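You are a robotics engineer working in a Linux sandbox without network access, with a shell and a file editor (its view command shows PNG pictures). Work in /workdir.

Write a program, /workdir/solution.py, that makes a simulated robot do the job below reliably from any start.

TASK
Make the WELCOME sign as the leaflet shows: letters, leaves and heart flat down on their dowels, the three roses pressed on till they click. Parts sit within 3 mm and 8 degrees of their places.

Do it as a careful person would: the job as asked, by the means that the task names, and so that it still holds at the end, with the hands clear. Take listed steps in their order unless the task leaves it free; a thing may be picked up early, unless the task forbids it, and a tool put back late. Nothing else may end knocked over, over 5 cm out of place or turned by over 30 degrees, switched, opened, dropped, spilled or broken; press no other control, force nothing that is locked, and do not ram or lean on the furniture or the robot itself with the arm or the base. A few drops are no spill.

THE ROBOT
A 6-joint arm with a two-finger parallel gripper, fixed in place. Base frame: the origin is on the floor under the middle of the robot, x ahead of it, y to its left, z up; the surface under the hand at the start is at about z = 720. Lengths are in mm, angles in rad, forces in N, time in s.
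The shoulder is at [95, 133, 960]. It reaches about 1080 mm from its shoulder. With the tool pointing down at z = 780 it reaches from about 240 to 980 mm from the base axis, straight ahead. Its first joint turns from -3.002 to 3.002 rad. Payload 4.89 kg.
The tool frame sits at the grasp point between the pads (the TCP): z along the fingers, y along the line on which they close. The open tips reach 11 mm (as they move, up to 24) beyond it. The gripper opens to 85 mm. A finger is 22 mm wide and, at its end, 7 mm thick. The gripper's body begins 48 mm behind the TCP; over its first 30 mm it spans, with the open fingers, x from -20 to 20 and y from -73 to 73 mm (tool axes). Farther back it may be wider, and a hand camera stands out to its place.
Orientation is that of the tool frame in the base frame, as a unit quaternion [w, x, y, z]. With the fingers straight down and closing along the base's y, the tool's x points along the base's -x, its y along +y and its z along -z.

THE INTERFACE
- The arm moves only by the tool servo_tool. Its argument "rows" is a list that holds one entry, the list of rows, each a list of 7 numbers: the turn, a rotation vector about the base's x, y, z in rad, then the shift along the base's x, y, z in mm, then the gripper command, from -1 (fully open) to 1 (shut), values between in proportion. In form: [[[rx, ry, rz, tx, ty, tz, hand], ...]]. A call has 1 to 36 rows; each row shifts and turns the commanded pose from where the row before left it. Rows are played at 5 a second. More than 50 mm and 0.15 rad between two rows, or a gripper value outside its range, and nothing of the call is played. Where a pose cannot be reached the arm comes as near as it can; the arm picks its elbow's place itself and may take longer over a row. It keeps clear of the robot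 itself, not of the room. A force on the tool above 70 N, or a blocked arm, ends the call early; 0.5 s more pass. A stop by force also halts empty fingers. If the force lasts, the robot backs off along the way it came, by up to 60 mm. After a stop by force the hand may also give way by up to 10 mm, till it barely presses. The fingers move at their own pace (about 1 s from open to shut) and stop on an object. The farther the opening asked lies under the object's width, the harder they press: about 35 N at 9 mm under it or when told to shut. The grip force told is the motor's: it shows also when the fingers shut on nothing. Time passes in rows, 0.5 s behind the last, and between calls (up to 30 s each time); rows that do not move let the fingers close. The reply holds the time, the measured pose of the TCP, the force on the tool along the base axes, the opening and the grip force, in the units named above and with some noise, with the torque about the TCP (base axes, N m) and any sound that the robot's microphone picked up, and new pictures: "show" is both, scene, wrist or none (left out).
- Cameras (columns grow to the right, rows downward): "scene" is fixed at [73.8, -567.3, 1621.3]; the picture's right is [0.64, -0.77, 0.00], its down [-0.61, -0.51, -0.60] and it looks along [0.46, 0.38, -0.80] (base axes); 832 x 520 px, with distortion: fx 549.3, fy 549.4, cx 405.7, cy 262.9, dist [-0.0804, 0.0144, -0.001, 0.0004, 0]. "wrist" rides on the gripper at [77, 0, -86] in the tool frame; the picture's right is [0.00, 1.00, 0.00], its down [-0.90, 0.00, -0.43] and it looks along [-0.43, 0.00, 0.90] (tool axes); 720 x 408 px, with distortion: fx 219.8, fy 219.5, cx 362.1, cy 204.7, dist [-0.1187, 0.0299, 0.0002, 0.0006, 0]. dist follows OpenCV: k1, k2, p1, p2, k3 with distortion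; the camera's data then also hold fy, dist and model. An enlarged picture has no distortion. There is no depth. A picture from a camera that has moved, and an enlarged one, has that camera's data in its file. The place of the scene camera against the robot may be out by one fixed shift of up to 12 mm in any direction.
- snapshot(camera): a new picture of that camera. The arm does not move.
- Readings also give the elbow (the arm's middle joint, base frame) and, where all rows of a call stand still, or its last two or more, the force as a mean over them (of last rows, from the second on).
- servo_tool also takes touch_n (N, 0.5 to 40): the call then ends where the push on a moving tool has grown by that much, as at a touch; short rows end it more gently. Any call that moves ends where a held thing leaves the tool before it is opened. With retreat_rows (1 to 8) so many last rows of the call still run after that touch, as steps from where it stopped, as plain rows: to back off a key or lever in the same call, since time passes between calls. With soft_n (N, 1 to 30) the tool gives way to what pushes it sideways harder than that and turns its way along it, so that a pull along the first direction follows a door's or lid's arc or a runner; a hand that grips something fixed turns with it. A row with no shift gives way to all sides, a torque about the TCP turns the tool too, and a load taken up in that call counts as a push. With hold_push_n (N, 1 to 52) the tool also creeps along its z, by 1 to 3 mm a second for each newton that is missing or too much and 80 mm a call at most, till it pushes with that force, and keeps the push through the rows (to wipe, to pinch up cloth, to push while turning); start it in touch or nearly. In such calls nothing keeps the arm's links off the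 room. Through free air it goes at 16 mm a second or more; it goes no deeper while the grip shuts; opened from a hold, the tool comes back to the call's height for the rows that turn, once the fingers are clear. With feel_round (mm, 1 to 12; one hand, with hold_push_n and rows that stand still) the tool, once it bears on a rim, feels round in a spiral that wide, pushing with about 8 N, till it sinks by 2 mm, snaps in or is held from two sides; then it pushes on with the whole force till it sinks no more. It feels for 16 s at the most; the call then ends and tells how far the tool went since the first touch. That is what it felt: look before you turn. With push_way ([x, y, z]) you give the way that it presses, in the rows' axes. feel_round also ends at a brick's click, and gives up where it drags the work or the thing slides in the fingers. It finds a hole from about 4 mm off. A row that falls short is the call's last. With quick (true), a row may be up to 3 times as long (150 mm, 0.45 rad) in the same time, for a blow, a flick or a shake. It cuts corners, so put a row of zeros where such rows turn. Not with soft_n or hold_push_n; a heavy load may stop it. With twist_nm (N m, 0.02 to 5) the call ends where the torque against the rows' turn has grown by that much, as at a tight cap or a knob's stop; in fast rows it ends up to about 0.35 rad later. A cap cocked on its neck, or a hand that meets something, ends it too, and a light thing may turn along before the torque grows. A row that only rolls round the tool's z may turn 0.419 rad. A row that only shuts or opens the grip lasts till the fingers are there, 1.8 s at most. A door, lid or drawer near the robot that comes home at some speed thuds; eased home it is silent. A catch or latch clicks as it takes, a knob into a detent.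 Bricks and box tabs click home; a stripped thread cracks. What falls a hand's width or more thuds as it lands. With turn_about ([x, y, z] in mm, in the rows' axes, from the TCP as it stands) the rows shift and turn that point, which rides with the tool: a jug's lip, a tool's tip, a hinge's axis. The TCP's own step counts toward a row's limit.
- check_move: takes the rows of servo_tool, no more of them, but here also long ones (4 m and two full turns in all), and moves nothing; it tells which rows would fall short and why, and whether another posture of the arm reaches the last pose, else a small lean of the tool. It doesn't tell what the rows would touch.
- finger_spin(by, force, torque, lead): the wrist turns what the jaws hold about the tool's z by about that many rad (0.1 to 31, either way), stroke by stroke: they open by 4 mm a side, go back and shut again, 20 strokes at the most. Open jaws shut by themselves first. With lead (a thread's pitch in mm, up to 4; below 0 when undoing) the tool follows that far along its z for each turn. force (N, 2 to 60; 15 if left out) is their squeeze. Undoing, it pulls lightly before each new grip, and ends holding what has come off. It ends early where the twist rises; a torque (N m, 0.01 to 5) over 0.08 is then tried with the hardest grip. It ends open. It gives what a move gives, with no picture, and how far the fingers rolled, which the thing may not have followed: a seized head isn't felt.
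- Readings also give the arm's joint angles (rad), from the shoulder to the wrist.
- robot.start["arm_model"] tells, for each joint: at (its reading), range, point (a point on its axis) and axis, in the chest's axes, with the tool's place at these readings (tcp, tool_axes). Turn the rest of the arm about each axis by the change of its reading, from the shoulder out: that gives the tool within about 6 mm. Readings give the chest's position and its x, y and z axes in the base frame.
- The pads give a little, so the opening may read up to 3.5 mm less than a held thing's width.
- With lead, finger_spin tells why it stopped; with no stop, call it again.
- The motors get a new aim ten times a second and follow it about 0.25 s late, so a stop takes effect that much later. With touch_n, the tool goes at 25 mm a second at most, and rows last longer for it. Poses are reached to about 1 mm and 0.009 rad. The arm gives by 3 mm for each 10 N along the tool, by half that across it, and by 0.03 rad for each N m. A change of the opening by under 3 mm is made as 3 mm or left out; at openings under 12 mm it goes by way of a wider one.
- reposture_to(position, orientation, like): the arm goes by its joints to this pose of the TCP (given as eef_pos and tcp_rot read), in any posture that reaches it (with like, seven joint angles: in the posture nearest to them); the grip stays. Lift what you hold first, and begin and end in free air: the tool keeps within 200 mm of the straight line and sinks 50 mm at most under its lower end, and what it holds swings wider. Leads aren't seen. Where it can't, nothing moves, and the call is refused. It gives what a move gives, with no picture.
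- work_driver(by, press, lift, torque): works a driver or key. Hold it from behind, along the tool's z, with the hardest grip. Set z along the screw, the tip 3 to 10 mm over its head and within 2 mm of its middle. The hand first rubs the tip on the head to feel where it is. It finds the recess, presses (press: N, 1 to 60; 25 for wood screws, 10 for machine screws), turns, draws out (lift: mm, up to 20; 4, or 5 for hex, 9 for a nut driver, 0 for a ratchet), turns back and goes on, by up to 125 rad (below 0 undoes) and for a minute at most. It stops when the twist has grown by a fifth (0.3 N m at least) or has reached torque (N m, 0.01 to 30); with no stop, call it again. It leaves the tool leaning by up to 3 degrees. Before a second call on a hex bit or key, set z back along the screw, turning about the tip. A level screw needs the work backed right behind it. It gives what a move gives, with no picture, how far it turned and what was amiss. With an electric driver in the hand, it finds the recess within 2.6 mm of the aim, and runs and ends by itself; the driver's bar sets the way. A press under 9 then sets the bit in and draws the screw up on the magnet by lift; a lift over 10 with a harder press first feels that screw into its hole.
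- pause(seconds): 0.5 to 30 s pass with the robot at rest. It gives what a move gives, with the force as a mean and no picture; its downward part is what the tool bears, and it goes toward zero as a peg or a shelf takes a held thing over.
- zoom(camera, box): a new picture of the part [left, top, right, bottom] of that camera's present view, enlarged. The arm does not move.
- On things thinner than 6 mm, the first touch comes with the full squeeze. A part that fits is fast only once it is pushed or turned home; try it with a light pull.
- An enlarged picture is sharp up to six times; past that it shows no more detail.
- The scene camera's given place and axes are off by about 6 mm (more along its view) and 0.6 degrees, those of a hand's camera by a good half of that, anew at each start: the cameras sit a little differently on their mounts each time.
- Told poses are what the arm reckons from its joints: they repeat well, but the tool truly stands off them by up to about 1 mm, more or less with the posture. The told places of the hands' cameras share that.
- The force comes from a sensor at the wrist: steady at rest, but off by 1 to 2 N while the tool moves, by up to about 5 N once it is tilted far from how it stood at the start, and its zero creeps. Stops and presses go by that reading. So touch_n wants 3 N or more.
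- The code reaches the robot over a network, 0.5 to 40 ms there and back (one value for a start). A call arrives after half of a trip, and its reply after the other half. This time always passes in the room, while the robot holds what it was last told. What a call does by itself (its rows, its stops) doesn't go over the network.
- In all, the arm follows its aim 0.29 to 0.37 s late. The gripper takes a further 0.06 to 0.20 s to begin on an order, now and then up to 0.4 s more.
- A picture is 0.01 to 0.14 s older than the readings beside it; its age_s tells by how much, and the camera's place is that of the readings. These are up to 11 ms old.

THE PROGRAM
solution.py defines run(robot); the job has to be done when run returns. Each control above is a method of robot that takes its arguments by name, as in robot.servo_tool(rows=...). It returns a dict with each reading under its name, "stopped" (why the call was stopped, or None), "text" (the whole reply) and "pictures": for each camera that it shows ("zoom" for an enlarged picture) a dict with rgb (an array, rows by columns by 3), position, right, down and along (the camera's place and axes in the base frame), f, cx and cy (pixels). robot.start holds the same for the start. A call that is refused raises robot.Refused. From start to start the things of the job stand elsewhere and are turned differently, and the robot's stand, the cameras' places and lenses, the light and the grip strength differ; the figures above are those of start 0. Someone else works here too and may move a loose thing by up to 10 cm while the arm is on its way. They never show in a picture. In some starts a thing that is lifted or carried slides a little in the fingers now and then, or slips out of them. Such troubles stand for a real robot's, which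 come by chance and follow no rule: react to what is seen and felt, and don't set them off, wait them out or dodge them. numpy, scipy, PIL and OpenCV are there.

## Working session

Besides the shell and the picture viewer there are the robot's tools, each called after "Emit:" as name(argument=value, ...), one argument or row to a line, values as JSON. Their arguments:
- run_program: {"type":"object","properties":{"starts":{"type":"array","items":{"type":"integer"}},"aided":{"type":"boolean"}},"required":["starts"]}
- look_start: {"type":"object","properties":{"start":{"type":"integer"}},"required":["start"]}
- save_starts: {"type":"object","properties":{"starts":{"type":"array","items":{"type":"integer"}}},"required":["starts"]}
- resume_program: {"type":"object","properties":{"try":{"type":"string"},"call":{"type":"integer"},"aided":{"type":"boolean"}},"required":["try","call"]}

Start 0 reads:
clock: 0.0
eef_pos: [562.9, 6.7, 968.3]
tcp_rot: [0.001, 0.0, 1.0, 0.0]
wrist_force: [-0.2, -0.1, 0.0]
moment: [0.01, -0.03, 0.01]
gripper_width: 85.3
grasp_force: 0.1
joint angles: [-0.257, 0.077, 0.0, 1.951, 2.03, 1.571, -0.257]
elbow: [94.1, -2.0, 1384.1]
chest position: [0.0, 0.0, 960.1]
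chest axes: [[1.0, 0.0, 0.0], [0.0, 1.0, 0.0], [0.0, 0.0, 1.0]]
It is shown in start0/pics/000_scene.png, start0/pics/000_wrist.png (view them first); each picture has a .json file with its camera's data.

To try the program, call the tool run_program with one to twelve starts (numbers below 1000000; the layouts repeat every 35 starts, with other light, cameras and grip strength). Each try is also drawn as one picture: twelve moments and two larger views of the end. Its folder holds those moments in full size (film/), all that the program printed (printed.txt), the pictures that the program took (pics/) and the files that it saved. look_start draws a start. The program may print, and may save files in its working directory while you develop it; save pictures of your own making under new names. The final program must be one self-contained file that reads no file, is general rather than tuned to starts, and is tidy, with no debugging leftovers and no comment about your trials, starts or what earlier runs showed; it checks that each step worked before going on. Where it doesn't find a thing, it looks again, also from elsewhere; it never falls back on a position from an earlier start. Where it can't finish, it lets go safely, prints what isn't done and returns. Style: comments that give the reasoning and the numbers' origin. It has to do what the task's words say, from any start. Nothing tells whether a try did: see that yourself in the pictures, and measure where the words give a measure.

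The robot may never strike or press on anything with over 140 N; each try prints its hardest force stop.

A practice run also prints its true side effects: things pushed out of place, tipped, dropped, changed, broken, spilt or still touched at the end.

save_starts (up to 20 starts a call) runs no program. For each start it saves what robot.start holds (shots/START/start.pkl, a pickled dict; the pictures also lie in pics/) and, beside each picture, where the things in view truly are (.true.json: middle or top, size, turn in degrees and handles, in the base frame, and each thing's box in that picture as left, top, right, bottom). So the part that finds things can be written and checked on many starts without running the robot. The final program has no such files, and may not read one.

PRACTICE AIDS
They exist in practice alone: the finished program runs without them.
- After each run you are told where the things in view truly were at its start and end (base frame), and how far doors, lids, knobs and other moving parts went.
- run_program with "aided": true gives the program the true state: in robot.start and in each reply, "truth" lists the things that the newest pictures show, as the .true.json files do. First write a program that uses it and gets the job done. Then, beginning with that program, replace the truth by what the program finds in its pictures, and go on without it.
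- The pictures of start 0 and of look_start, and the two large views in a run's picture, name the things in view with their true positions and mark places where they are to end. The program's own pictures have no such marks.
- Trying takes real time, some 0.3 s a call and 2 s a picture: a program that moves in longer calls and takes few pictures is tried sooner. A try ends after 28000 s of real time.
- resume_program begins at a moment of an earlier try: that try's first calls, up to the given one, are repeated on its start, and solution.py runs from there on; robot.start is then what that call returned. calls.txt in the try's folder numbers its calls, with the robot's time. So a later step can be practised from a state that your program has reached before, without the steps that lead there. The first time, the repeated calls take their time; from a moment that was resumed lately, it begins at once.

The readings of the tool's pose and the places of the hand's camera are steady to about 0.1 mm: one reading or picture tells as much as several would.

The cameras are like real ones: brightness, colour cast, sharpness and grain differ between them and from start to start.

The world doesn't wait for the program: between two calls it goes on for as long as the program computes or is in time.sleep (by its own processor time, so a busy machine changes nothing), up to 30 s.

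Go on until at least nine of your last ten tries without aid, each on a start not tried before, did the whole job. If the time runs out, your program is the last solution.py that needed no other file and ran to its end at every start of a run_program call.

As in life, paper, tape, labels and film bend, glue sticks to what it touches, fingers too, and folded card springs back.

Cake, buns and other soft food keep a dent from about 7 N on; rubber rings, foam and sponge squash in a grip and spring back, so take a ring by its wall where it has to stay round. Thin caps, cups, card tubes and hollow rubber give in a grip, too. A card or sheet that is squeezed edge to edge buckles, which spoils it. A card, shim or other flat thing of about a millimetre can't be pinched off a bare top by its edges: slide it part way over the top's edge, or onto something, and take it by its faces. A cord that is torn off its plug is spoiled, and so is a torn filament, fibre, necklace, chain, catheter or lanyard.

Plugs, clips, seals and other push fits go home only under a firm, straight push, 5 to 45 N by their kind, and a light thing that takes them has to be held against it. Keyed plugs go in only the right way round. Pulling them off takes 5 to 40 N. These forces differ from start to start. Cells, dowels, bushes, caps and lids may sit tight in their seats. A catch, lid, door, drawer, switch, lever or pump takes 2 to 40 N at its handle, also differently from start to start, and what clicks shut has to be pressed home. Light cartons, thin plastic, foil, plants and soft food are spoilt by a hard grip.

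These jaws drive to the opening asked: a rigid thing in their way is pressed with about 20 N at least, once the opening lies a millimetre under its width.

```bash
cd /workdir; ls -laR . | head -50; cat start0/pics/*.json; nproc; free -g; python3 -c "import cv2, scipy, numpy; print(cv2.__version__, scipy.__version__, numpy.__version__)"
```

```text
.:
total 16
drwxr-xr-x  4 agent agent 4096 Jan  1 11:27 .
drwxr-xr-x 22 root  root  4096 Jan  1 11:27 ..
drwxr-xr-x  2 agent agent 4096 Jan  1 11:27 pics
drwxr-xr-x  3 agent agent 4096 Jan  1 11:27 start0

./pics:
total 8
drwxr-xr-x 2 agent agent 4096 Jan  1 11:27 .
drwxr-xr-x 4 agent agent 4096 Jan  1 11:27 ..

./start0:
total 12
drwxr-xr-x 3 agent agent 4096 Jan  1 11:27 .
drwxr-xr-x 4 agent agent 4096 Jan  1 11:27 ..
drwxr-xr-x 2 agent agent 4096 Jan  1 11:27 pics

./start0/pics:
total 1148
drwxr-xr-x 2 agent agent   4096 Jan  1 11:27 .
drwxr-xr-x 3 agent agent   4096 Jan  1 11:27 ..
-rw-r--r-- 1 agent agent    274 Jan  1  1970 000_scene.json
-rw-r--r-- 1 agent agent 693364 Jan  1  1970 000_scene.png
-rw-r--r-- 1 agent agent    270 Jan  1  1970 000_wrist.json
-rw-r--r-- 1 agent agent 462107 Jan  1  1970 000_wrist.png
{"position": [73.8, -567.3, 1621.3], "right": [0.6416, -0.7671, 0.0], "down": [-0.6148, -0.5142, -0.5979], "along": [0.4587, 0.3836, -0.8015], "f": 549.3, "cx": 405.7, "cy": 262.9, "fy": 549.4, "dist": [-0.0804, 0.0144, -0.001, 0.0004, 0], "model": "radial", "age_s": 0.019}{"position": [484.9, 7.2, 1053.8], "right": [0.0012, 1.0, 0.0002], "down": [0.9017, -0.0012, 0.4324], "along": [0.4324, -0.0002, -0.9017], "f": 219.8, "cx": 362.1, "cy": 204.7, "fy": 219.5, "dist": [-0.1187, 0.0299, 0.0002, 0.0006, 0], "model": "radial", "age_s": 0.033}2
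               total        used        free      shared  buff/cache   available
Mem:               3           0           3           0           0           3
Swap:              0           0           0
4.12.0 1.16.1 2.3.5
```

View /workdir/start0/pics/000_scene.png

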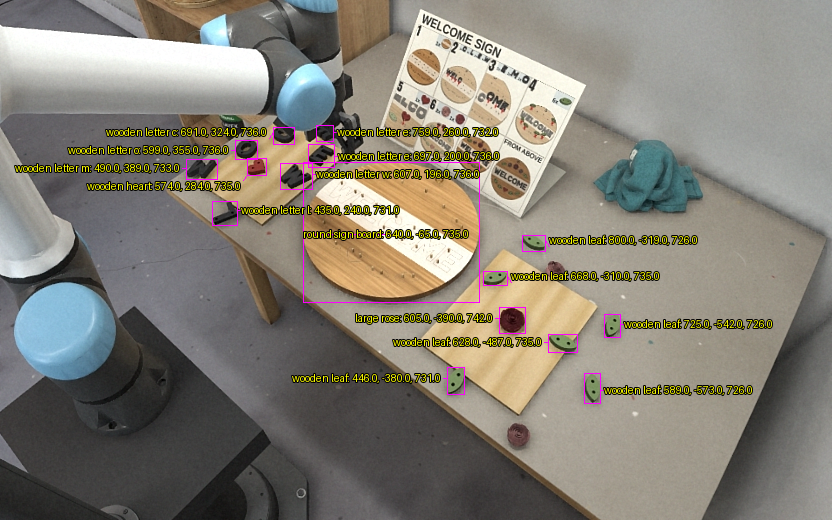

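View /workdir/start0/pics/000_wrist.png

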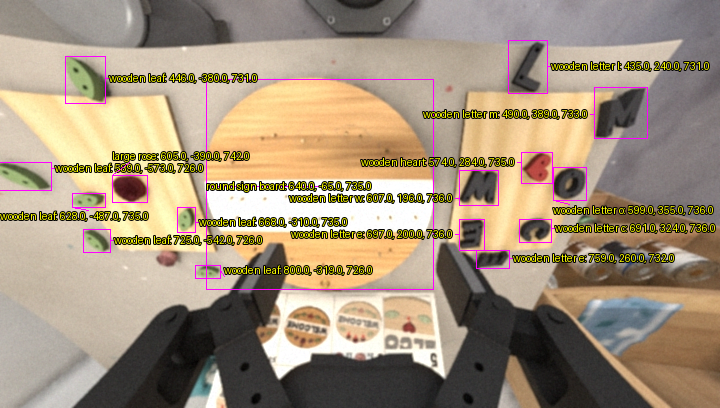

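Emit:
save_starts(
  starts=[0,1,2,3,4,5,6,7,8,9,10,11,12,13,14,15,16,17,18,19],
)

```text
shots/0: start.pkl, pics/000_scene.true.json, pics/000_wrist.true.json
shots/1: start.pkl, pics/000_scene.true.json, pics/000_wrist.true.json
shots/2: start.pkl, pics/000_scene.true.json, pics/000_wrist.true.json
shots/3: start.pkl, pics/000_scene.true.json, pics/000_wrist.true.json
shots/4: start.pkl, pics/000_scene.true.json, pics/000_wrist.true.json
shots/5: start.pkl, pics/000_scene.true.json, pics/000_wrist.true.json
shots/6: start.pkl, pics/000_scene.true.json, pics/000_wrist.true.json
shots/7: start.pkl, pics/000_scene.true.json, pics/000_wrist.true.json
shots/8: start.pkl, pics/000_scene.true.json, pics/000_wrist.true.json
shots/9: start.pkl, pics/000_scene.true.json, pics/000_wrist.true.json
shots/10: start.pkl, pics/000_scene.true.json, pics/000_wrist.true.json
shots/11: start.pkl, pics/000_scene.true.json, pics/000_wrist.true.json
shots/12: start.pkl, pics/000_scene.true.json, pics/000_wrist.true.json
shots/13: start.pkl, pics/000_scene.true.json, pics/000_wrist.true.json
shots/14: start.pkl, pics/000_scene.true.json, pics/000_wrist.true.json
shots/15: start.pkl, pics/000_scene.true.json, pics/000_wrist.true.json
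shots/16: start.pkl, pics/000_scene.true.json, pics/000_wrist.true.json
shots/17: start.pkl, pics/000_scene.true.json, pics/000_wrist.true.json
shots/18: start.pkl, pics/000_scene.true.json, pics/000_wrist.true.json
shots/19: start.pkl, pics/000_scene.true.json, pics/000_wrist.true.json
```

```bash
cd /workdir; ls -R shots | head -30; cat shots/0/pics/*scene*.true.json
```

```text
shots:
0
1
10
11
12
13
14
15
16
17
18
19
2
3
4
5
6
7
8
9

shots/0:
pics
start.pkl

shots/0/pics:
000_scene.json
000_scene.png
000_scene.true.json
{"time_s": 0.0, "things": [{"name": "round sign board", "centre": [640.0, -65.0, 735.0], "size": [370.0, 368.0, 30.0], "yaw": -90.0, "tilt": 0, "foot_top_z": [720.0, 750.0], "box": [303, 162, 479, 302]}, {"name": "wooden letter w", "centre": [607.0, 196.0, 736.0], "size": [57.0, 52.0, 14.0], "yaw": -93.0, "tilt": 0, "foot_top_z": [729.0, 743.0], "box": [280, 163, 312, 189]}, {"name": "wooden letter e", "centre": [759.0, 260.0, 732.0], "size": [35.0, 52.0, 14.0], "yaw": -176.0, "tilt": 18, "foot_top_z": [720.0, 744.0], "box": [316, 125, 333, 141]}, {"name": "wooden letter l", "centre": [435.0, 240.0, 731.0], "size": [33.0, 52.0, 14.0], "yaw": 69.0, "tilt": 16, "foot_top_z": [720.0, 743.0], "box": [212, 201, 237, 225]}, {"name": "wooden letter c", "centre": [691.0, 324.0, 736.0], "size": [41.0, 51.0, 14.0], "yaw": 8.0, "tilt": 0, "foot_top_z": [729.0, 743.0], "box": [273, 127, 294, 144]}, {"name": "wooden letter o", "centre": [599.0, 355.0, 736.0], "size": [46.0, 52.0, 14.0], "yaw": -68.0, "tilt": 0, "foot_top_z": [729.0, 743.0], "box": [235, 140, 257, 159]}, {"name": "wooden letter m", "centre": [490.0, 389.0, 733.0], "size": [50.0, 52.0, 14.0], "yaw": 112.0, "tilt": 11, "foot_top_z": [720.0, 746.0], "box": [186, 159, 217, 179]}, {"name": "wooden letter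 e", "centre": [697.0, 200.0, 736.0], "size": [35.0, 52.0, 14.0], "yaw": -84.0, "tilt": 0, "foot_top_z": [729.0, 743.0], "box": [308, 144, 334, 167]}, {"name": "wooden leaf", "centre": [800.0, -319.0, 726.0], "size": [52.0, 25.0, 12.0], "yaw": 95.0, "tilt": 0, "foot_top_z": [720.0, 732.0], "box": [522, 235, 545, 251]}, {"name": "wooden leaf", "centre": [628.0, -487.0, 735.0], "size": [52.0, 25.0, 12.0], "yaw": -77.0, "tilt": 0, "foot_top_z": [729.0, 741.0], "box": [548, 334, 577, 352]}, {"name": "wooden leaf", "centre": [725.0, -542.0, 726.0], "size": [52.0, 25.0, 12.0], "yaw": -170.0, "tilt": 0, "foot_top_z": [720.0, 732.0], "box": [604, 314, 620, 337]}, {"name": "wooden leaf", "centre": [668.0, -310.0, 735.0], "size": [52.0, 25.0, 12.0], "yaw": 149.0, "tilt": 0, "foot_top_z": [729.0, 741.0], "box": [483, 271, 507, 285]}, {"name": "wooden leaf", "centre": [446.0, -380.0, 731.0], "size": [52.0, 25.0, 12.0], "yaw": -171.0, "tilt": 12, "foot_top_z": [720.0, 743.0], "box": [447, 367, 464, 394]}, {"name": "wooden leaf", "centre": [589.0, -573.0, 726.0], "size": [52.0, 25.0, 12.0], "yaw": -146.0, "tilt": 0, "foot_top_z": [720.0, 732.0], "box": [584, 373, 600, 403]}, {"name": "wooden heart", "centre": [574.0, 284.0, 735.0], "size": [46.0, 40.0, 12.0], "yaw": 9.0, "tilt": 0, "foot_top_z": [729.0, 741.0], "box": [247, 158, 266, 175]}, {"name": "large rose", "centre": [605.0, -390.0, 742.0], "size": [48.0, 47.0, 27.0], "yaw": 0.0, "tilt": 0, "foot_top_z": [729.0, 756.0], "box": [499, 307, 525, 333]}]}
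```

```bash
cd /workdir; python3 -c "
import json,pickle
for s in range(20):
    d={}
    for c in ['scene','wrist']:
        t=json.load(open(f'shots/{s}/pics/000_{c}.true.json'))
        for th in t['things']:
            d[(th['name'],tuple(th['centre']))]=th
    print('---',s, len(d), set(k for th in d.values() for k in th))
    if s<4:
      for th in d.values(): print('  ',th['name'],th['centre'],th['size'],th['yaw'],th['tilt'],th['foot_top_z'])
    else:
      for th in d.values():
        if 'board' in th['name'] or 'wooden' not in th['name']: print('  ',th['name'],th['centre'],th['size'],th['yaw'],th['tilt'],th['foot_top_z'])
st=pickle.load(open('shots/0/start.pkl','rb'))
for k,v in st.items():
    if k!='pictures': print(k,':',v)
for c,p in st['pictures'].items():
    print(c,{k:(v if k!='rgb' else v.shape) for k,v in p.items()})
"
```

```text
--- 0 16 {'size', 'foot_top_z', 'yaw', 'centre', 'box', 'tilt', 'name'}
   round sign board [640.0, -65.0, 735.0] [370.0, 368.0, 30.0] -90.0 0 [720.0, 750.0]
   wooden letter w [607.0, 196.0, 736.0] [57.0, 52.0, 14.0] -93.0 0 [729.0, 743.0]
   wooden letter e [759.0, 260.0, 732.0] [35.0, 52.0, 14.0] -176.0 18 [720.0, 744.0]
   wooden letter l [435.0, 240.0, 731.0] [33.0, 52.0, 14.0] 69.0 16 [720.0, 743.0]
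   wooden letter c [691.0, 324.0, 736.0] [41.0, 51.0, 14.0] 8.0 0 [729.0, 743.0]
   wooden letter o [599.0, 355.0, 736.0] [46.0, 52.0, 14.0] -68.0 0 [729.0, 743.0]
   wooden letter m [490.0, 389.0, 733.0] [50.0, 52.0, 14.0] 112.0 11 [720.0, 746.0]
   wooden letter e [697.0, 200.0, 736.0] [35.0, 52.0, 14.0] -84.0 0 [729.0, 743.0]
   wooden leaf [800.0, -319.0, 726.0] [52.0, 25.0, 12.0] 95.0 0 [720.0, 732.0]
   wooden leaf [628.0, -487.0, 735.0] [52.0, 25.0, 12.0] -77.0 0 [729.0, 741.0]
   wooden leaf [725.0, -542.0, 726.0] [52.0, 25.0, 12.0] -170.0 0 [720.0, 732.0]
   wooden leaf [668.0, -310.0, 735.0] [52.0, 25.0, 12.0] 149.0 0 [729.0, 741.0]
   wooden leaf [446.0, -380.0, 731.0] [52.0, 25.0, 12.0] -171.0 12 [720.0, 743.0]
   wooden leaf [589.0, -573.0, 726.0] [52.0, 25.0, 12.0] -146.0 0 [720.0, 732.0]
   wooden heart [574.0, 284.0, 735.0] [46.0, 40.0, 12.0] 9.0 0 [729.0, 741.0]
   large rose [605.0, -390.0, 742.0] [48.0, 47.0, 27.0] 0.0 0 [729.0, 756.0]
--- 1 16 {'size', 'foot_top_z', 'yaw', 'centre', 'box', 'tilt', 'name'}
   round sign board [724.0, -169.0, 735.0] [370.0, 368.0, 30.0] -90.0 0 [720.0, 750.0]
   wooden letter w [695.0, 96.0, 736.0] [57.0, 52.0, 14.0] -96.0 0 [729.0, 743.0]
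   wooden letter e [580.0, 90.0, 736.0] [35.0, 52.0, 14.0] 14.0 0 [729.0, 743.0]
   wooden letter l [536.0, 190.0, 733.0] [33.0, 52.0, 14.0] -119.0 13 [720.0, 746.0]
   wooden letter c [780.0, 136.0, 736.0] [41.0, 51.0, 14.0] -59.0 0 [729.0, 743.0]
   wooden letter o [824.0, 298.0, 732.0] [46.0, 52.0, 14.0] 117.0 12 [719.0, 745.0]
   wooden letter m [973.0, 150.0, 727.0] [50.0, 52.0, 14.0] -127.0 0 [720.0, 734.0]
   wooden letter e [887.0, 63.0, 727.0] [35.0, 52.0, 14.0] -125.0 0 [720.0, 734.0]
   wooden leaf [923.0, -427.0, 726.0] [52.0, 25.0, 12.0] -76.0 0 [720.0, 732.0]
   wooden leaf [777.0, -532.0, 735.0] [52.0, 25.0, 12.0] -173.0 0 [729.0, 741.0]
   wooden leaf [850.0, -536.0, 733.0] [52.0, 25.0, 12.0] 107.0 34 [716.0, 749.0]
   wooden leaf [705.0, -417.0, 735.0] [52.0, 25.0, 12.0] -91.0 0 [729.0, 741.0]
   wooden leaf [736.0, -589.0, 735.0] [52.0, 25.0, 12.0] 55.0 0 [729.0, 741.0]
   wooden leaf [587.0, -558.0, 735.0] [52.0, 25.0, 12.0] 19.0 0 [729.0, 741.0]
   wooden heart [697.0, 169.0, 735.0] [46.0, 40.0, 12.0] -93.0 0 [729.0, 741.0]
   large rose [705.0, -490.0, 742.0] [48.0, 47.0, 27.0] 0.0 0 [729.0, 756.0]
--- 2 16 {'size', 'foot_top_z', 'yaw', 'centre', 'box', 'tilt', 'name'}
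   round sign board [640.0, -165.0, 735.0] [370.0, 368.0, 30.0] -90.0 0 [720.0, 750.0]
   wooden letter w [598.0, 101.0, 736.0] [57.0, 52.0, 14.0] -96.0 0 [729.0, 743.0]
   wooden letter e [633.0, 246.0, 736.0] [35.0, 52.0, 14.0] 120.0 0 [729.0, 743.0]
   wooden letter l [523.0, 131.0, 736.0] [33.0, 52.0, 14.0] 6.0 0 [729.0, 743.0]
   wooden letter c [466.0, 199.0, 736.0] [41.0, 51.0, 14.0] 101.0 0 [729.0, 743.0]
   wooden letter o [516.0, 273.0, 736.0] [46.0, 52.0, 14.0] 53.0 0 [729.0, 743.0]
   wooden letter m [747.0, 83.0, 734.0] [50.0, 52.0, 14.0] -116.0 12 [720.0, 748.0]
   wooden letter e [764.0, 226.0, 732.0] [35.0, 52.0, 14.0] 64.0 9 [720.0, 744.0]
   wooden leaf [747.0, -426.0, 733.0] [52.0, 25.0, 12.0] -41.0 21 [718.0, 749.0]
   wooden leaf [548.0, -395.0, 735.0] [52.0, 25.0, 12.0] -19.0 0 [729.0, 741.0]
   wooden leaf [798.0, -562.0, 726.0] [52.0, 25.0, 12.0] 68.0 0 [720.0, 732.0]
   wooden leaf [602.0, -418.0, 735.0] [52.0, 25.0, 12.0] -97.0 0 [729.0, 741.0]
   wooden leaf [482.0, -601.0, 732.0] [52.0, 25.0, 12.0] 124.0 17 [718.0, 745.0]
   wooden leaf [480.0, -506.0, 735.0] [52.0, 25.0, 12.0] 12.0 0 [729.0, 741.0]
   wooden heart [600.0, 174.0, 735.0] [46.0, 40.0, 12.0] -93.0 0 [729.0, 741.0]
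   large rose [601.0, -503.0, 742.0] [48.0, 47.0, 27.0] 78.0 0 [729.0, 756.0]
--- 3 16 {'size', 'foot_top_z', 'yaw', 'centre', 'box', 'tilt', 'name'}
   round sign board [790.0, -15.0, 735.0] [370.0, 368.0, 30.0] -90.0 0 [720.0, 750.0]
   wooden letter w [755.0, 237.0, 736.0] [57.0, 52.0, 14.0] -95.0 0 [729.0, 743.0]
   wooden letter e [884.0, 275.0, 736.0] [35.0, 52.0, 14.0] -103.0 0 [729.0, 743.0]
   wooden letter l [584.0, 328.0, 727.0] [33.0, 52.0, 14.0] 21.0 0 [720.0, 734.0]
   wooden letter c [978.0, 292.0, 727.0] [41.0, 51.0, 14.0] 141.0 0 [720.0, 734.0]
   wooden letter o [652.0, 217.0, 736.0] [46.0, 52.0, 14.0] -9.0 0 [729.0, 743.0]
   wooden letter m [757.0, 432.0, 733.0] [50.0, 52.0, 14.0] -167.0 12 [720.0, 747.0]
   wooden letter e [680.0, 359.0, 736.0] [35.0, 52.0, 14.0] 1.0 0 [729.0, 743.0]
   wooden leaf [873.0, -233.0, 735.0] [52.0, 25.0, 12.0] 173.0 0 [729.0, 741.0]
   wooden leaf [620.0, -334.0, 735.0] [52.0, 25.0, 12.0] 109.0 0 [729.0, 741.0]
   wooden leaf [903.0, -373.0, 731.0] [52.0, 25.0, 12.0] 105.0 28 [717.0, 746.0]
   wooden leaf [806.0, -275.0, 735.0] [52.0, 25.0, 12.0] -131.0 0 [729.0, 741.0]
   wooden leaf [642.0, -430.0, 735.0] [52.0, 25.0, 12.0] 177.0 0 [729.0, 741.0]
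   wooden leaf [712.0, -529.0, 726.0] [52.0, 25.0, 12.0] -127.0 0 [720.0, 732.0]
   wooden heart [756.0, 310.0, 735.0] [46.0, 40.0, 12.0] -92.0 0 [729.0, 741.0]
   large rose [755.0, -340.0, 742.0] [48.0, 47.0, 27.0] 0.0 0 [729.0, 756.0]
--- 4 16 {'size', 'foot_top_z', 'yaw', 'centre', 'box', 'tilt', 'name'}
   round sign board [690.0, -15.0, 735.0] [370.0, 368.0, 30.0] -90.0 0 [720.0, 750.0]
   large rose [644.0, -335.0, 742.0] [48.0, 47.0, 27.0] -1.0 0 [729.0, 756.0]
--- 5 16 {'size', 'foot_top_z', 'yaw', 'centre', 'box', 'tilt', 'name'}
   round sign board [714.0, -61.0, 735.0] [370.0, 368.0, 30.0] -89.0 0 [720.0, 750.0]
   large rose [705.0, -390.0, 742.0] [48.0, 47.0, 27.0] 0.0 0 [729.0, 756.0]
--- 6 16 {'size', 'foot_top_z', 'yaw', 'centre', 'box', 'tilt', 'name'}
   round sign board [740.0, -115.0, 735.0] [370.0, 368.0, 30.0] -90.0 0 [720.0, 750.0]
   large rose [705.0, -440.0, 742.0] [48.0, 47.0, 27.0] 0.0 0 [729.0, 756.0]
--- 7 16 {'size', 'foot_top_z', 'yaw', 'centre', 'box', 'tilt', 'name'}
   round sign board [790.0, -65.0, 735.0] [370.0, 368.0, 30.0] -90.0 0 [720.0, 750.0]
   large rose [755.0, -390.0, 742.0] [48.0, 47.0, 27.0] 0.0 0 [729.0, 756.0]
--- 8 16 {'size', 'foot_top_z', 'yaw', 'centre', 'box', 'tilt', 'name'}
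   round sign board [727.0, -53.0, 735.0] [370.0, 368.0, 30.0] -90.0 0 [720.0, 750.0]
   large rose [755.0, -363.0, 742.0] [48.0, 47.0, 27.0] 89.0 0 [729.0, 756.0]
--- 9 16 {'size', 'foot_top_z', 'yaw', 'centre', 'box', 'tilt', 'name'}
   round sign board [619.0, -203.0, 735.0] [370.0, 368.0, 30.0] -91.0 0 [720.0, 750.0]
   large rose [649.0, -535.0, 742.0] [48.0, 47.0, 27.0] -173.0 0 [729.0, 756.0]
--- 10 16 {'size', 'foot_top_z', 'yaw', 'centre', 'box', 'tilt', 'name'}
   round sign board [687.0, -153.0, 735.0] [370.0, 368.0, 30.0] -91.0 0 [720.0, 750.0]
   large rose [659.0, -486.0, 742.0] [48.0, 47.0, 27.0] 1.0 0 [729.0, 756.0]
--- 11 16 {'size', 'foot_top_z', 'yaw', 'centre', 'box', 'tilt', 'name'}
   round sign board [790.0, -15.0, 735.0] [370.0, 368.0, 30.0] -90.0 0 [720.0, 750.0]
   large rose [792.0, -333.0, 742.0] [48.0, 47.0, 27.0] -1.0 0 [729.0, 756.0]
--- 12 16 {'size', 'foot_top_z', 'yaw', 'centre', 'box', 'tilt', 'name'}
   round sign board [690.0, -215.0, 735.0] [370.0, 368.0, 30.0] -90.0 0 [720.0, 750.0]
   large rose [655.0, -540.0, 742.0] [48.0, 47.0, 27.0] 0.0 0 [729.0, 756.0]
--- 13 16 {'size', 'foot_top_z', 'yaw', 'centre', 'box', 'tilt', 'name'}
   round sign board [758.0, -73.0, 735.0] [370.0, 368.0, 30.0] -91.0 0 [720.0, 750.0]
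   large rose [727.0, -389.0, 742.0] [48.0, 47.0, 27.0] -48.0 0 [729.0, 756.0]
--- 14 16 {'size', 'foot_top_z', 'yaw', 'centre', 'box', 'tilt', 'name'}
   round sign board [686.0, -60.0, 735.0] [370.0, 368.0, 30.0] -89.0 0 [720.0, 750.0]
   large rose [624.0, -400.0, 742.0] [48.0, 47.0, 27.0] 10.0 0 [729.0, 756.0]
--- 15 16 {'size', 'foot_top_z', 'yaw', 'centre', 'box', 'tilt', 'name'}
   round sign board [659.0, -62.0, 735.0] [370.0, 368.0, 30.0] -89.0 0 [720.0, 750.0]
   large rose [655.0, -390.0, 742.0] [48.0, 47.0, 27.0] 0.0 0 [729.0, 756.0]
--- 16 16 {'size', 'foot_top_z', 'yaw', 'centre', 'box', 'tilt', 'name'}
   round sign board [790.0, -65.0, 735.0] [370.0, 368.0, 30.0] -90.0 0 [720.0, 750.0]
   large rose [814.0, -310.0, 742.0] [48.0, 47.0, 27.0] 27.0 0 [729.0, 756.0]
--- 17 16 {'size', 'foot_top_z', 'yaw', 'centre', 'box', 'tilt', 'name'}
   round sign board [640.0, -115.0, 735.0] [370.0, 368.0, 30.0] -90.0 0 [720.0, 750.0]
   large rose [588.0, -466.0, 742.0] [48.0, 47.0, 27.0] -116.0 0 [729.0, 756.0]
--- 18 16 {'size', 'foot_top_z', 'yaw', 'centre', 'box', 'tilt', 'name'}
   round sign board [740.0, -15.0, 735.0] [370.0, 368.0, 30.0] -90.0 0 [720.0, 750.0]
   large rose [768.0, -334.0, 742.0] [48.0, 47.0, 27.0] -61.0 0 [729.0, 756.0]
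--- 19 16 {'size', 'foot_top_z', 'yaw', 'centre', 'box', 'tilt', 'name'}
   round sign board [667.0, -112.0, 735.0] [370.0, 368.0, 30.0] -93.0 0 [720.0, 750.0]
   large rose [655.0, -440.0, 742.0] [48.0, 47.0, 27.0] 0.0 0 [729.0, 756.0]
stopped : None
text : clock: 0.0
eef_pos: [562.9, 6.7, 968.3]
tcp_rot: [0.001, 0.0, 1.0, 0.0]
wrist_force: [-0.2, -0.1, 0.0]
moment: [0.01, -0.03, 0.01]
gripper_width: 85.3
grasp_force: 0.1
joint angles: [-0.257, 0.077, 0.0, 1.951, 2.03, 1.571, -0.257]
elbow: [94.1, -2.0, 1384.1]
chest position: [0.0, 0.0, 960.1]
chest axes: [[1.0, 0.0, 0.0], [0.0, 1.0, 0.0], [0.0, 0.0, 1.0]]
clock : 0.0
eef_pos : [562.9, 6.7, 968.3]
tcp_rot : [0.001, 0.0, 1.0, 0.0]
wrist_force : [-0.2, -0.1, 0.0]
moment : [0.01, -0.03, 0.01]
gripper_width : 85.3
grasp_force : 0.1
joint angles : [-0.257, 0.077, 0.0, 1.951, 2.03, 1.571, -0.257]
elbow : [94.1, -2.0, 1384.1]
chest position : [0.0, 0.0, 960.1]
chest axes : [[1.0, 0.0, 0.0], [0.0, 1.0, 0.0], [0.0, 0.0, 1.0]]
arm_model : {'at': [-0.25656, 0.07749, 0.0, 1.95163, 2.02999, 1.57062, -0.25691], 'range': [[-2.96706, 2.96706], [-1.65806, 1.95477], [0.0, 0.0], [0.03491, 2.86234], [-1.15192, 4.76475], [-2.96706, 2.96706], [-3.05433, 3.05433]], 'point': [[60.0, 0.0, 0.0], [95.0, 133.5, 0.0], [95.0, 133.5, 0.0], [93.6, -1.6, 423.7], [433.6, -90.8, 250.3], [465.9, 32.0, 250.3], [562.7, 6.7, 150.4]], 'axis': [[0.0, 0.0, 1.0], [0.2538, 0.9673, 0.0], [0.0, 0.0, 0.0], [0.2538, 0.9673, 0.0], [-0.2538, -0.9673, 0.0], [-0.9673, 0.2538, -0.0009], [0.0009, -0.0001, -1.0]], 'slides': [False, False, False, False, False, False, False], 'tcp': [562.8, 6.6, 8.3], 'tool_axes': [[-1.0, -0.0003, -0.0009], [-0.0003, 1.0, -0.0001], [0.0009, -0.0001, -1.0]]}
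scene {'position': array([  73.8, -567.3, 1621.3]), 'right': array([ 0.6416, -0.7671,  0.    ]), 'down': array([-0.6148, -0.5142, -0.5979]), 'along': array([ 0.4587,  0.3836, -0.8015]), 'f': 549.3, 'cx': 405.7, 'cy': 262.9, 'fy': 549.4, 'dist': array([-0.0804,  0.0144, -0.001 ,  0.0004,  0.    ]), 'model': 'radial', 'age_s': 0.019, 'rgb': (520, 832, 3)}
wrist {'position': array([ 484.9,    7.2, 1053.8]), 'right': array([1.2e-03, 1.0e+00, 2.0e-04]), 'down': array([ 0.9017, -0.0012,  0.4324]), 'along': array([ 4.324e-01, -2.000e-04, -9.017e-01]), 'f': 219.8, 'cx': 362.1, 'cy': 204.7, 'fy': 219.5, 'dist': array([-0.1187,  0.0299,  0.0002,  0.0006,  0.    ]), 'model': 'radial', 'age_s': 0.033, 'rgb': (408, 720, 3)}
```

```bash
cd /workdir; python3 -c "
import cv2,numpy as np
ims=[cv2.imread(f'shots/{s}/pics/000_scene.png') for s in range(20)]
print([i.shape for i in ims])
for k in range(3):
    a=[cv2.resize(i,(832,520)) for i in ims[k*6:k*6+6]]
    cv2.imwrite(f'/tmp/m{k}.png',np.vstack([np.hstack(a[0:2]),np.hstack(a[2:4]),np.hstack(a[4:6])]))
"
```

```text
[(520, 832, 3), (520, 832, 3), (520, 832, 3), (520, 832, 3), (520, 832, 3), (520, 832, 3), (520, 832, 3), (520, 832, 3), (520, 832, 3), (520, 832, 3), (520, 832, 3), (520, 832, 3), (520, 832, 3), (520, 832, 3), (520, 832, 3), (520, 832, 3), (520, 832, 3), (520, 832, 3), (520, 832, 3), (520, 832, 3)]
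```

View /tmp/m0.png

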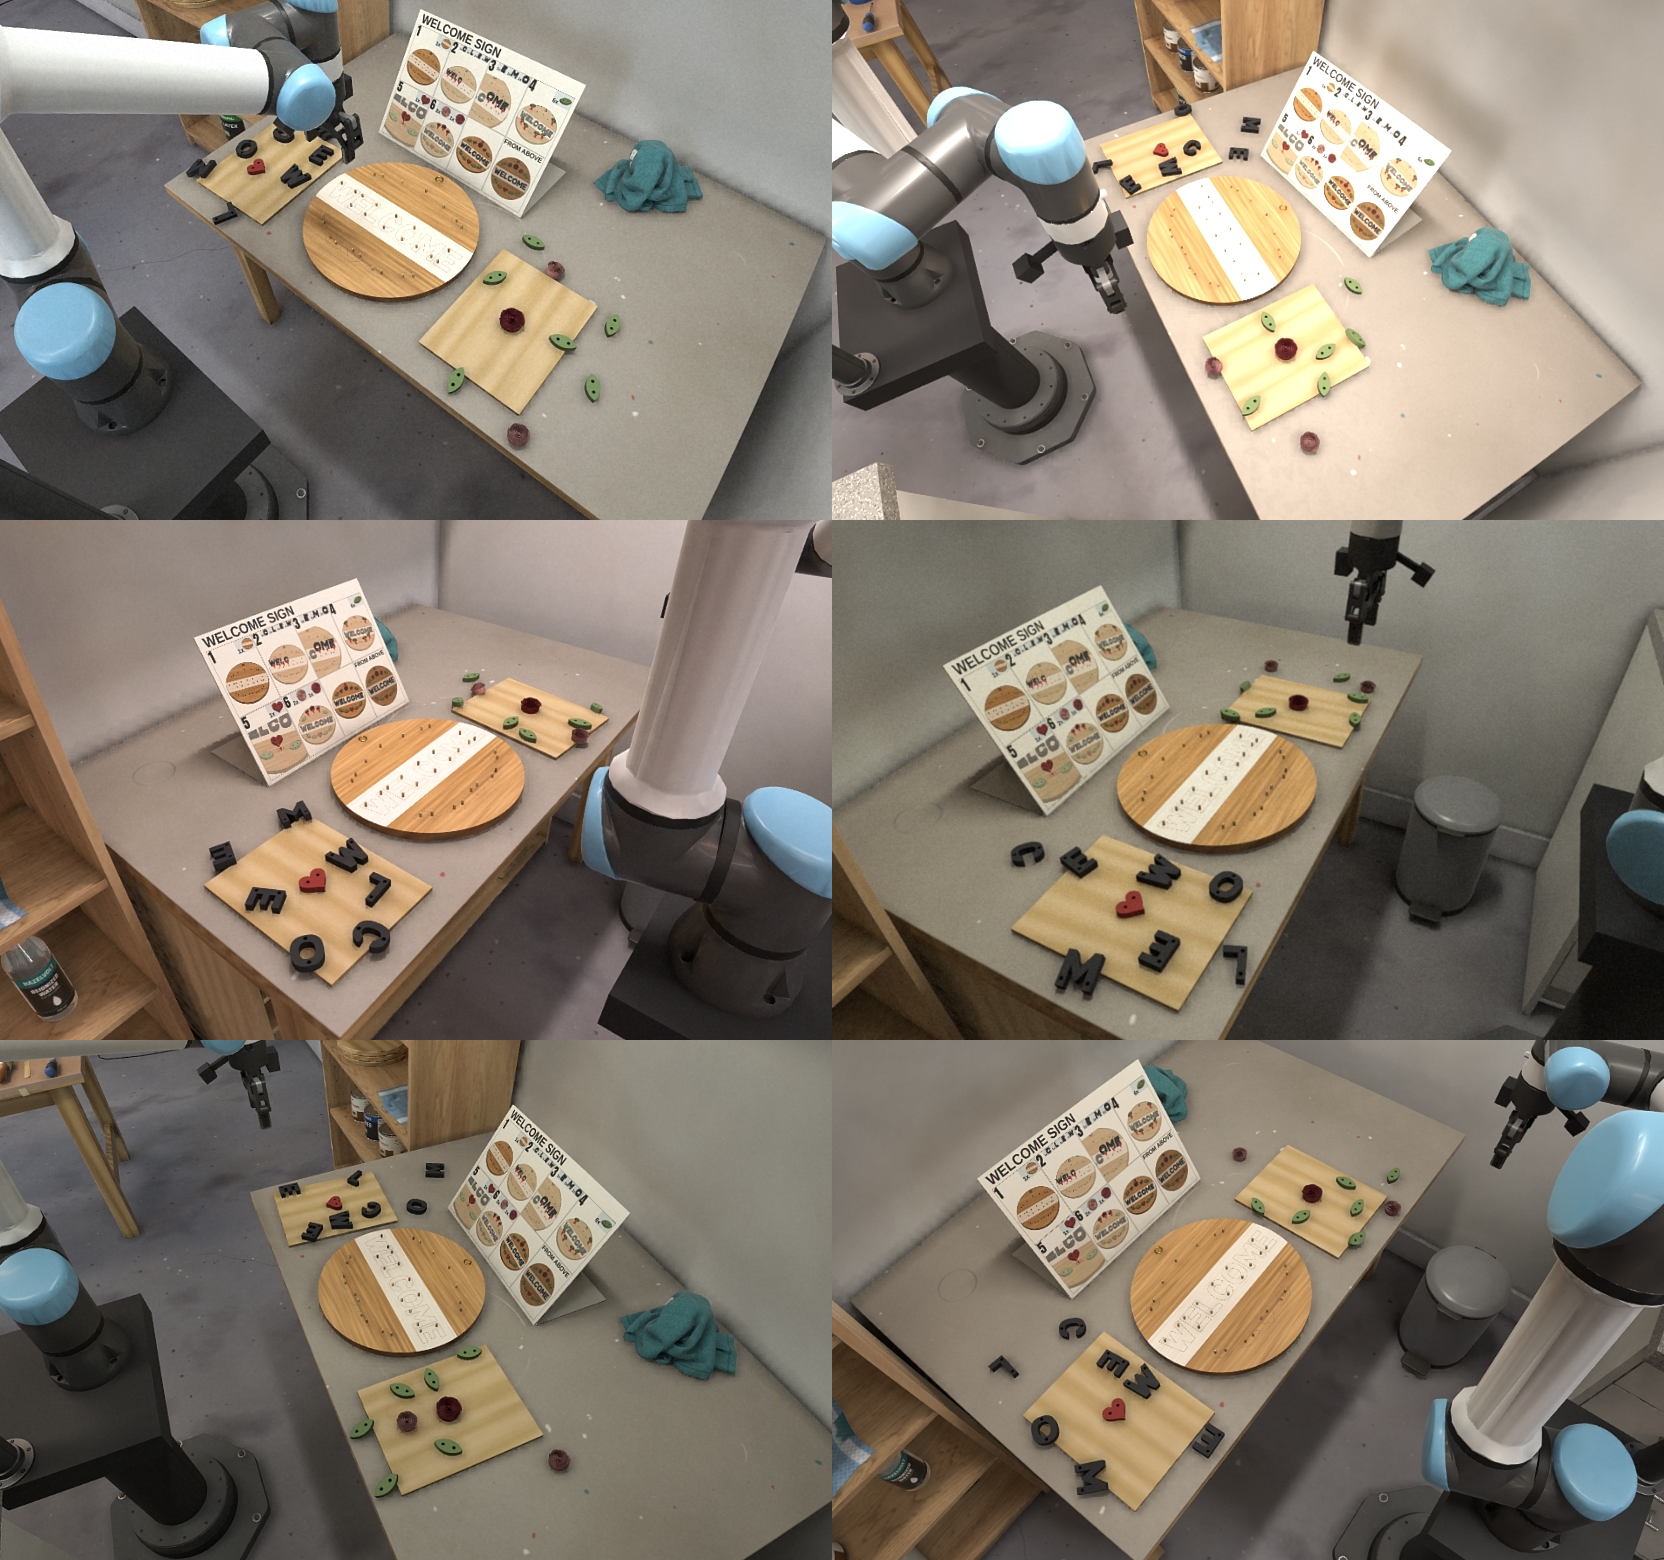

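View /tmp/m1.png

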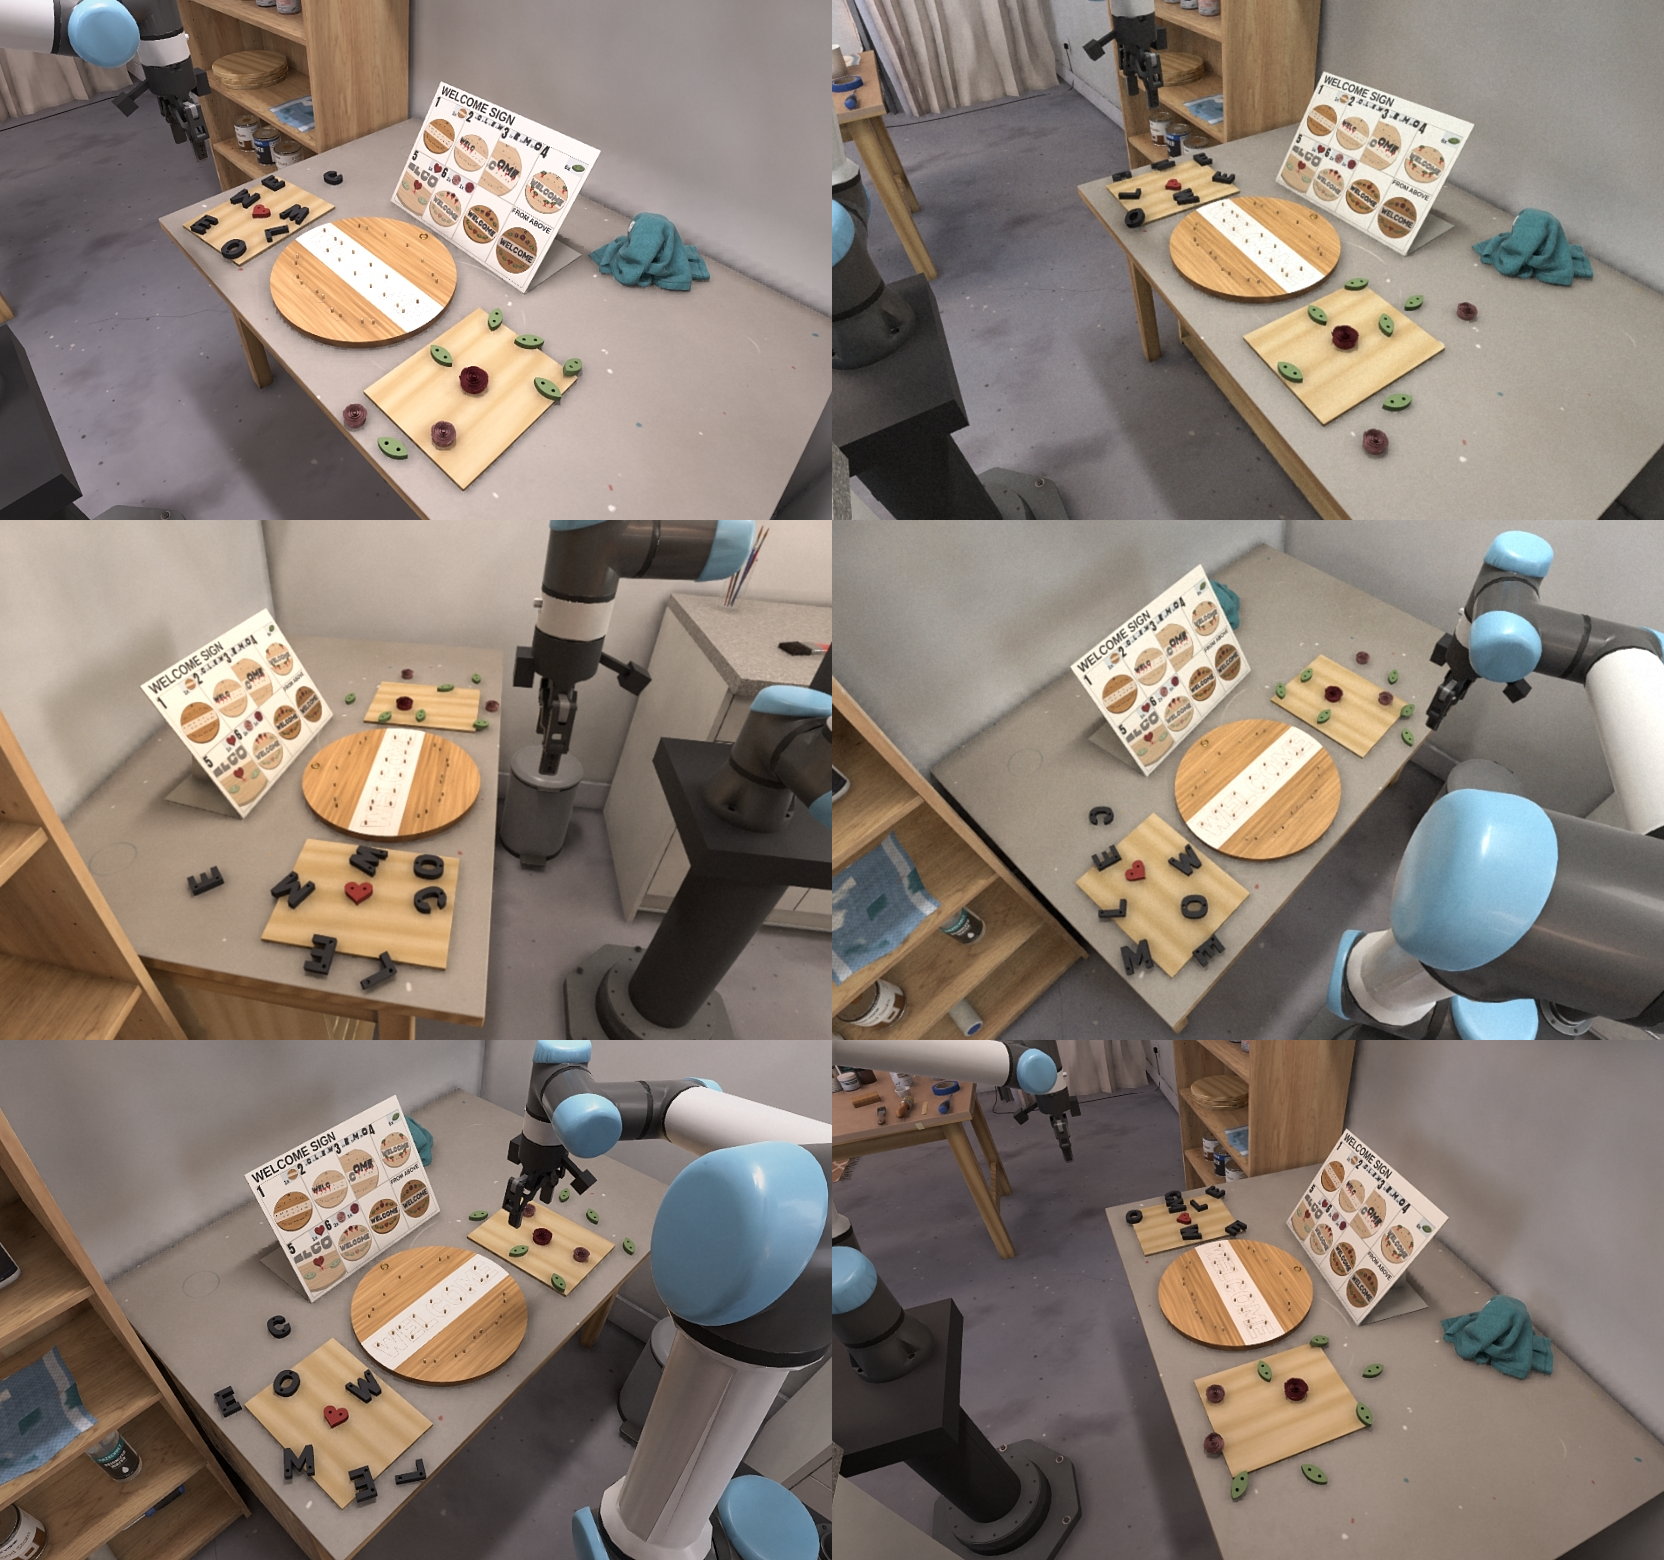

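```bash
cd /workdir; python3 -c "
import json,pickle,numpy as np
for s in range(20):
    st=pickle.load(open(f'shots/{s}/start.pkl','rb'))
    w=st['pictures']['wrist']
    print(s,st['eef_pos'],st['tcp_rot'],st['joint angles'],st['chest position'],st['pictures']['scene']['position'],st['pictures']['scene']['f'], w['f'], np.round(w['position']-np.array(st['eef_pos']),1))
"
```

```text
0 [562.9, 6.7, 968.3] [0.001, 0.0, 1.0, 0.0] [-0.257, 0.077, 0.0, 1.951, 2.03, 1.571, -0.257] [0.0, 0.0, 960.1] [  73.8 -567.3 1621.3] 549.3 219.8 [-78.    0.5  85.5]
1 [439.2, -372.5, 1057.3] [0.0, 0.0, 1.0, 0.0] [-1.031, 0.075, 0.0, 1.714, 1.787, 1.571, -1.031] [0.1, 0.0, 960.0] [ 457.6 -758.2 1656.8] 461.2 219.8 [-76.8  -1.3  85.5]
2 [285.1, -390.2, 965.7] [0.0, -0.001, 1.0, 0.0] [-1.349, -0.047, 0.0, 2.086, 2.039, 1.571, -1.351] [-0.1, -0.1, 960.1] [ 119.   561.3 1386.9] 572.0 219.8 [-76.8  -1.2  85.5]
3 [589.0, -159.9, 1015.4] [0.0, 0.0, 1.0, 0.0] [-0.538, 0.15, 0.0, 1.738, 1.888, 1.571, -0.538] [0.1, -0.1, 960.1] [ 369.7  730.4 1386.4] 566.2 219.8 [-76.1   1.7  85.4]
4 [502.1, 271.4, 1052.0] [0.001, 0.0, 1.0, 0.001] [0.29, 0.045, 0.0, 1.759, 1.806, 1.571, 0.288] [0.2, -0.1, 960.0] [ 380.8 -722.7 1586.2] 517.3 219.8 [-78.2   0.   85.1]
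5 [378.7, -486.4, 998.9] [0.0, 0.0, 1.0, 0.0] [-1.223, 0.23, 0.0, 1.686, 1.916, 1.571, -1.223] [-0.0, -0.0, 959.9] [ 319.2  402.4 1700.1] 556.5 219.8 [-78.1  -0.5  85.4]
6 [545.5, 107.9, 1000.5] [0.0, 0.0, 1.0, 0.0] [-0.054, 0.033, 0.0, 1.909, 1.941, 1.571, -0.054] [0.1, 0.1, 959.9] [ 287.7 -731.8 1413.4] 503.4 219.8 [-77.7   0.9  85.2]
7 [635.1, 94.8, 1043.6] [-0.001, 0.0, 1.0, 0.0] [-0.068, 0.204, 0.0, 1.599, 1.799, 1.571, -0.068] [0.1, -0.1, 960.2] [ 264.7 -813.2 1389.4] 512.8 219.8 [-77.5  -0.6  85.8]
8 [469.7, 224.6, 1025.3] [0.0, 0.0, 1.0, -0.001] [0.211, -0.063, 0.0, 1.936, 1.874, 1.573, 0.211] [-0.1, -0.1, 960.1] [ 554.   769.2 1372.2] 499.0 219.8 [-75.5   1.1  85.1]
9 [351.5, -364.9, 1054.8] [0.0, -0.001, 1.0, -0.001] [-1.187, -0.082, 0.0, 1.876, 1.796, 1.571, -1.19] [-0.1, -0.2, 959.9] [ 242.6  283.8 1692.7] 507.0 219.8 [-77.2  -1.3  85.2]
10 [580.9, -259.4, 1004.7] [0.0, 0.0, 1.0, -0.001] [-0.695, 0.227, 0.0, 1.676, 1.904, 1.573, -0.695] [0.1, -0.0, 960.0] [ 215.1  420.2 1611.1] 545.5 219.8 [-78.4  -0.4  85.2]
11 [492.5, 371.8, 974.0] [0.0, -0.001, 1.0, -0.001] [0.473, 0.227, 0.0, 1.758, 1.984, 1.573, 0.471] [0.0, 0.0, 960.1] [ 502.7 -760.5 1502.5] 456.0 219.8 [-75.9   1.2  85.2]
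12 [490.0, -238.9, 989.8] [0.0, 0.0, 1.0, 0.0] [-0.784, 0.03, 0.0, 1.943, 1.972, 1.571, -0.784] [-0.1, 0.0, 960.0] [  92.3  495.6 1395.5] 611.4 219.8 [-78.2  -0.6  85.3]
13 [469.2, -83.2, 1015.3] [0.0, -0.002, 1.0, -0.001] [-0.527, -0.183, 0.0, 2.068, 1.885, 1.573, -0.529] [0.1, 0.1, 959.9] [ 548.4 -612.8 1676.4] 458.0 219.8 [-77.9   0.9  85.5]
14 [607.9, 144.9, 1037.2] [0.0, 0.0, 1.0, 0.0] [0.021, 0.169, 0.0, 1.658, 1.827, 1.571, 0.021] [-0.0, -0.1, 960.1] [ 389.  -758.4 1651.5] 485.6 219.8 [-78.2   0.5  84.9]
15 [486.3, -148.4, 1046.4] [0.0, 0.0, 1.0, 0.0] [-0.637, -0.117, 0.0, 1.93, 1.813, 1.571, -0.637] [-0.1, 0.2, 959.9] [ -41.   568.5 1405.5] 660.1 219.8 [-77.1   1.6  85.3]
16 [563.0, 141.6, 998.1] [-0.001, 0.0, 1.0, 0.0] [0.016, 0.094, 0.0, 1.848, 1.943, 1.571, 0.016] [0.0, 0.2, 960.1] [ 495.7 -622.9 1693.8] 510.3 219.8 [-74.8   0.   85.3]
17 [596.9, -158.3, 1070.7] [0.001, 0.0, 1.0, 0.0] [-0.529, 0.134, 0.0, 1.613, 1.749, 1.571, -0.529] [0.0, -0.1, 959.9] [ 160.7  611.8 1426.7] 534.5 219.8 [-76.   -0.9  85. ]
18 [563.9, -304.7, 1003.6] [0.0, 0.0, 1.0, 0.0] [-0.773, 0.244, 0.0, 1.656, 1.901, 1.571, -0.773] [0.2, -0.0, 960.0] [  37.2  887.7 1695.4] 660.1 219.8 [-75.2   0.1  85. ]
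19 [552.7, 94.8, 970.8] [0.002, -0.001, 1.0, 0.001] [-0.08, 0.072, 0.0, 1.953, 2.026, 1.569, -0.082] [0.1, -0.2, 959.9] [ 158.8 -558.3 1598.5] 546.7 219.8 [-78.8  -0.6  84.9]
```

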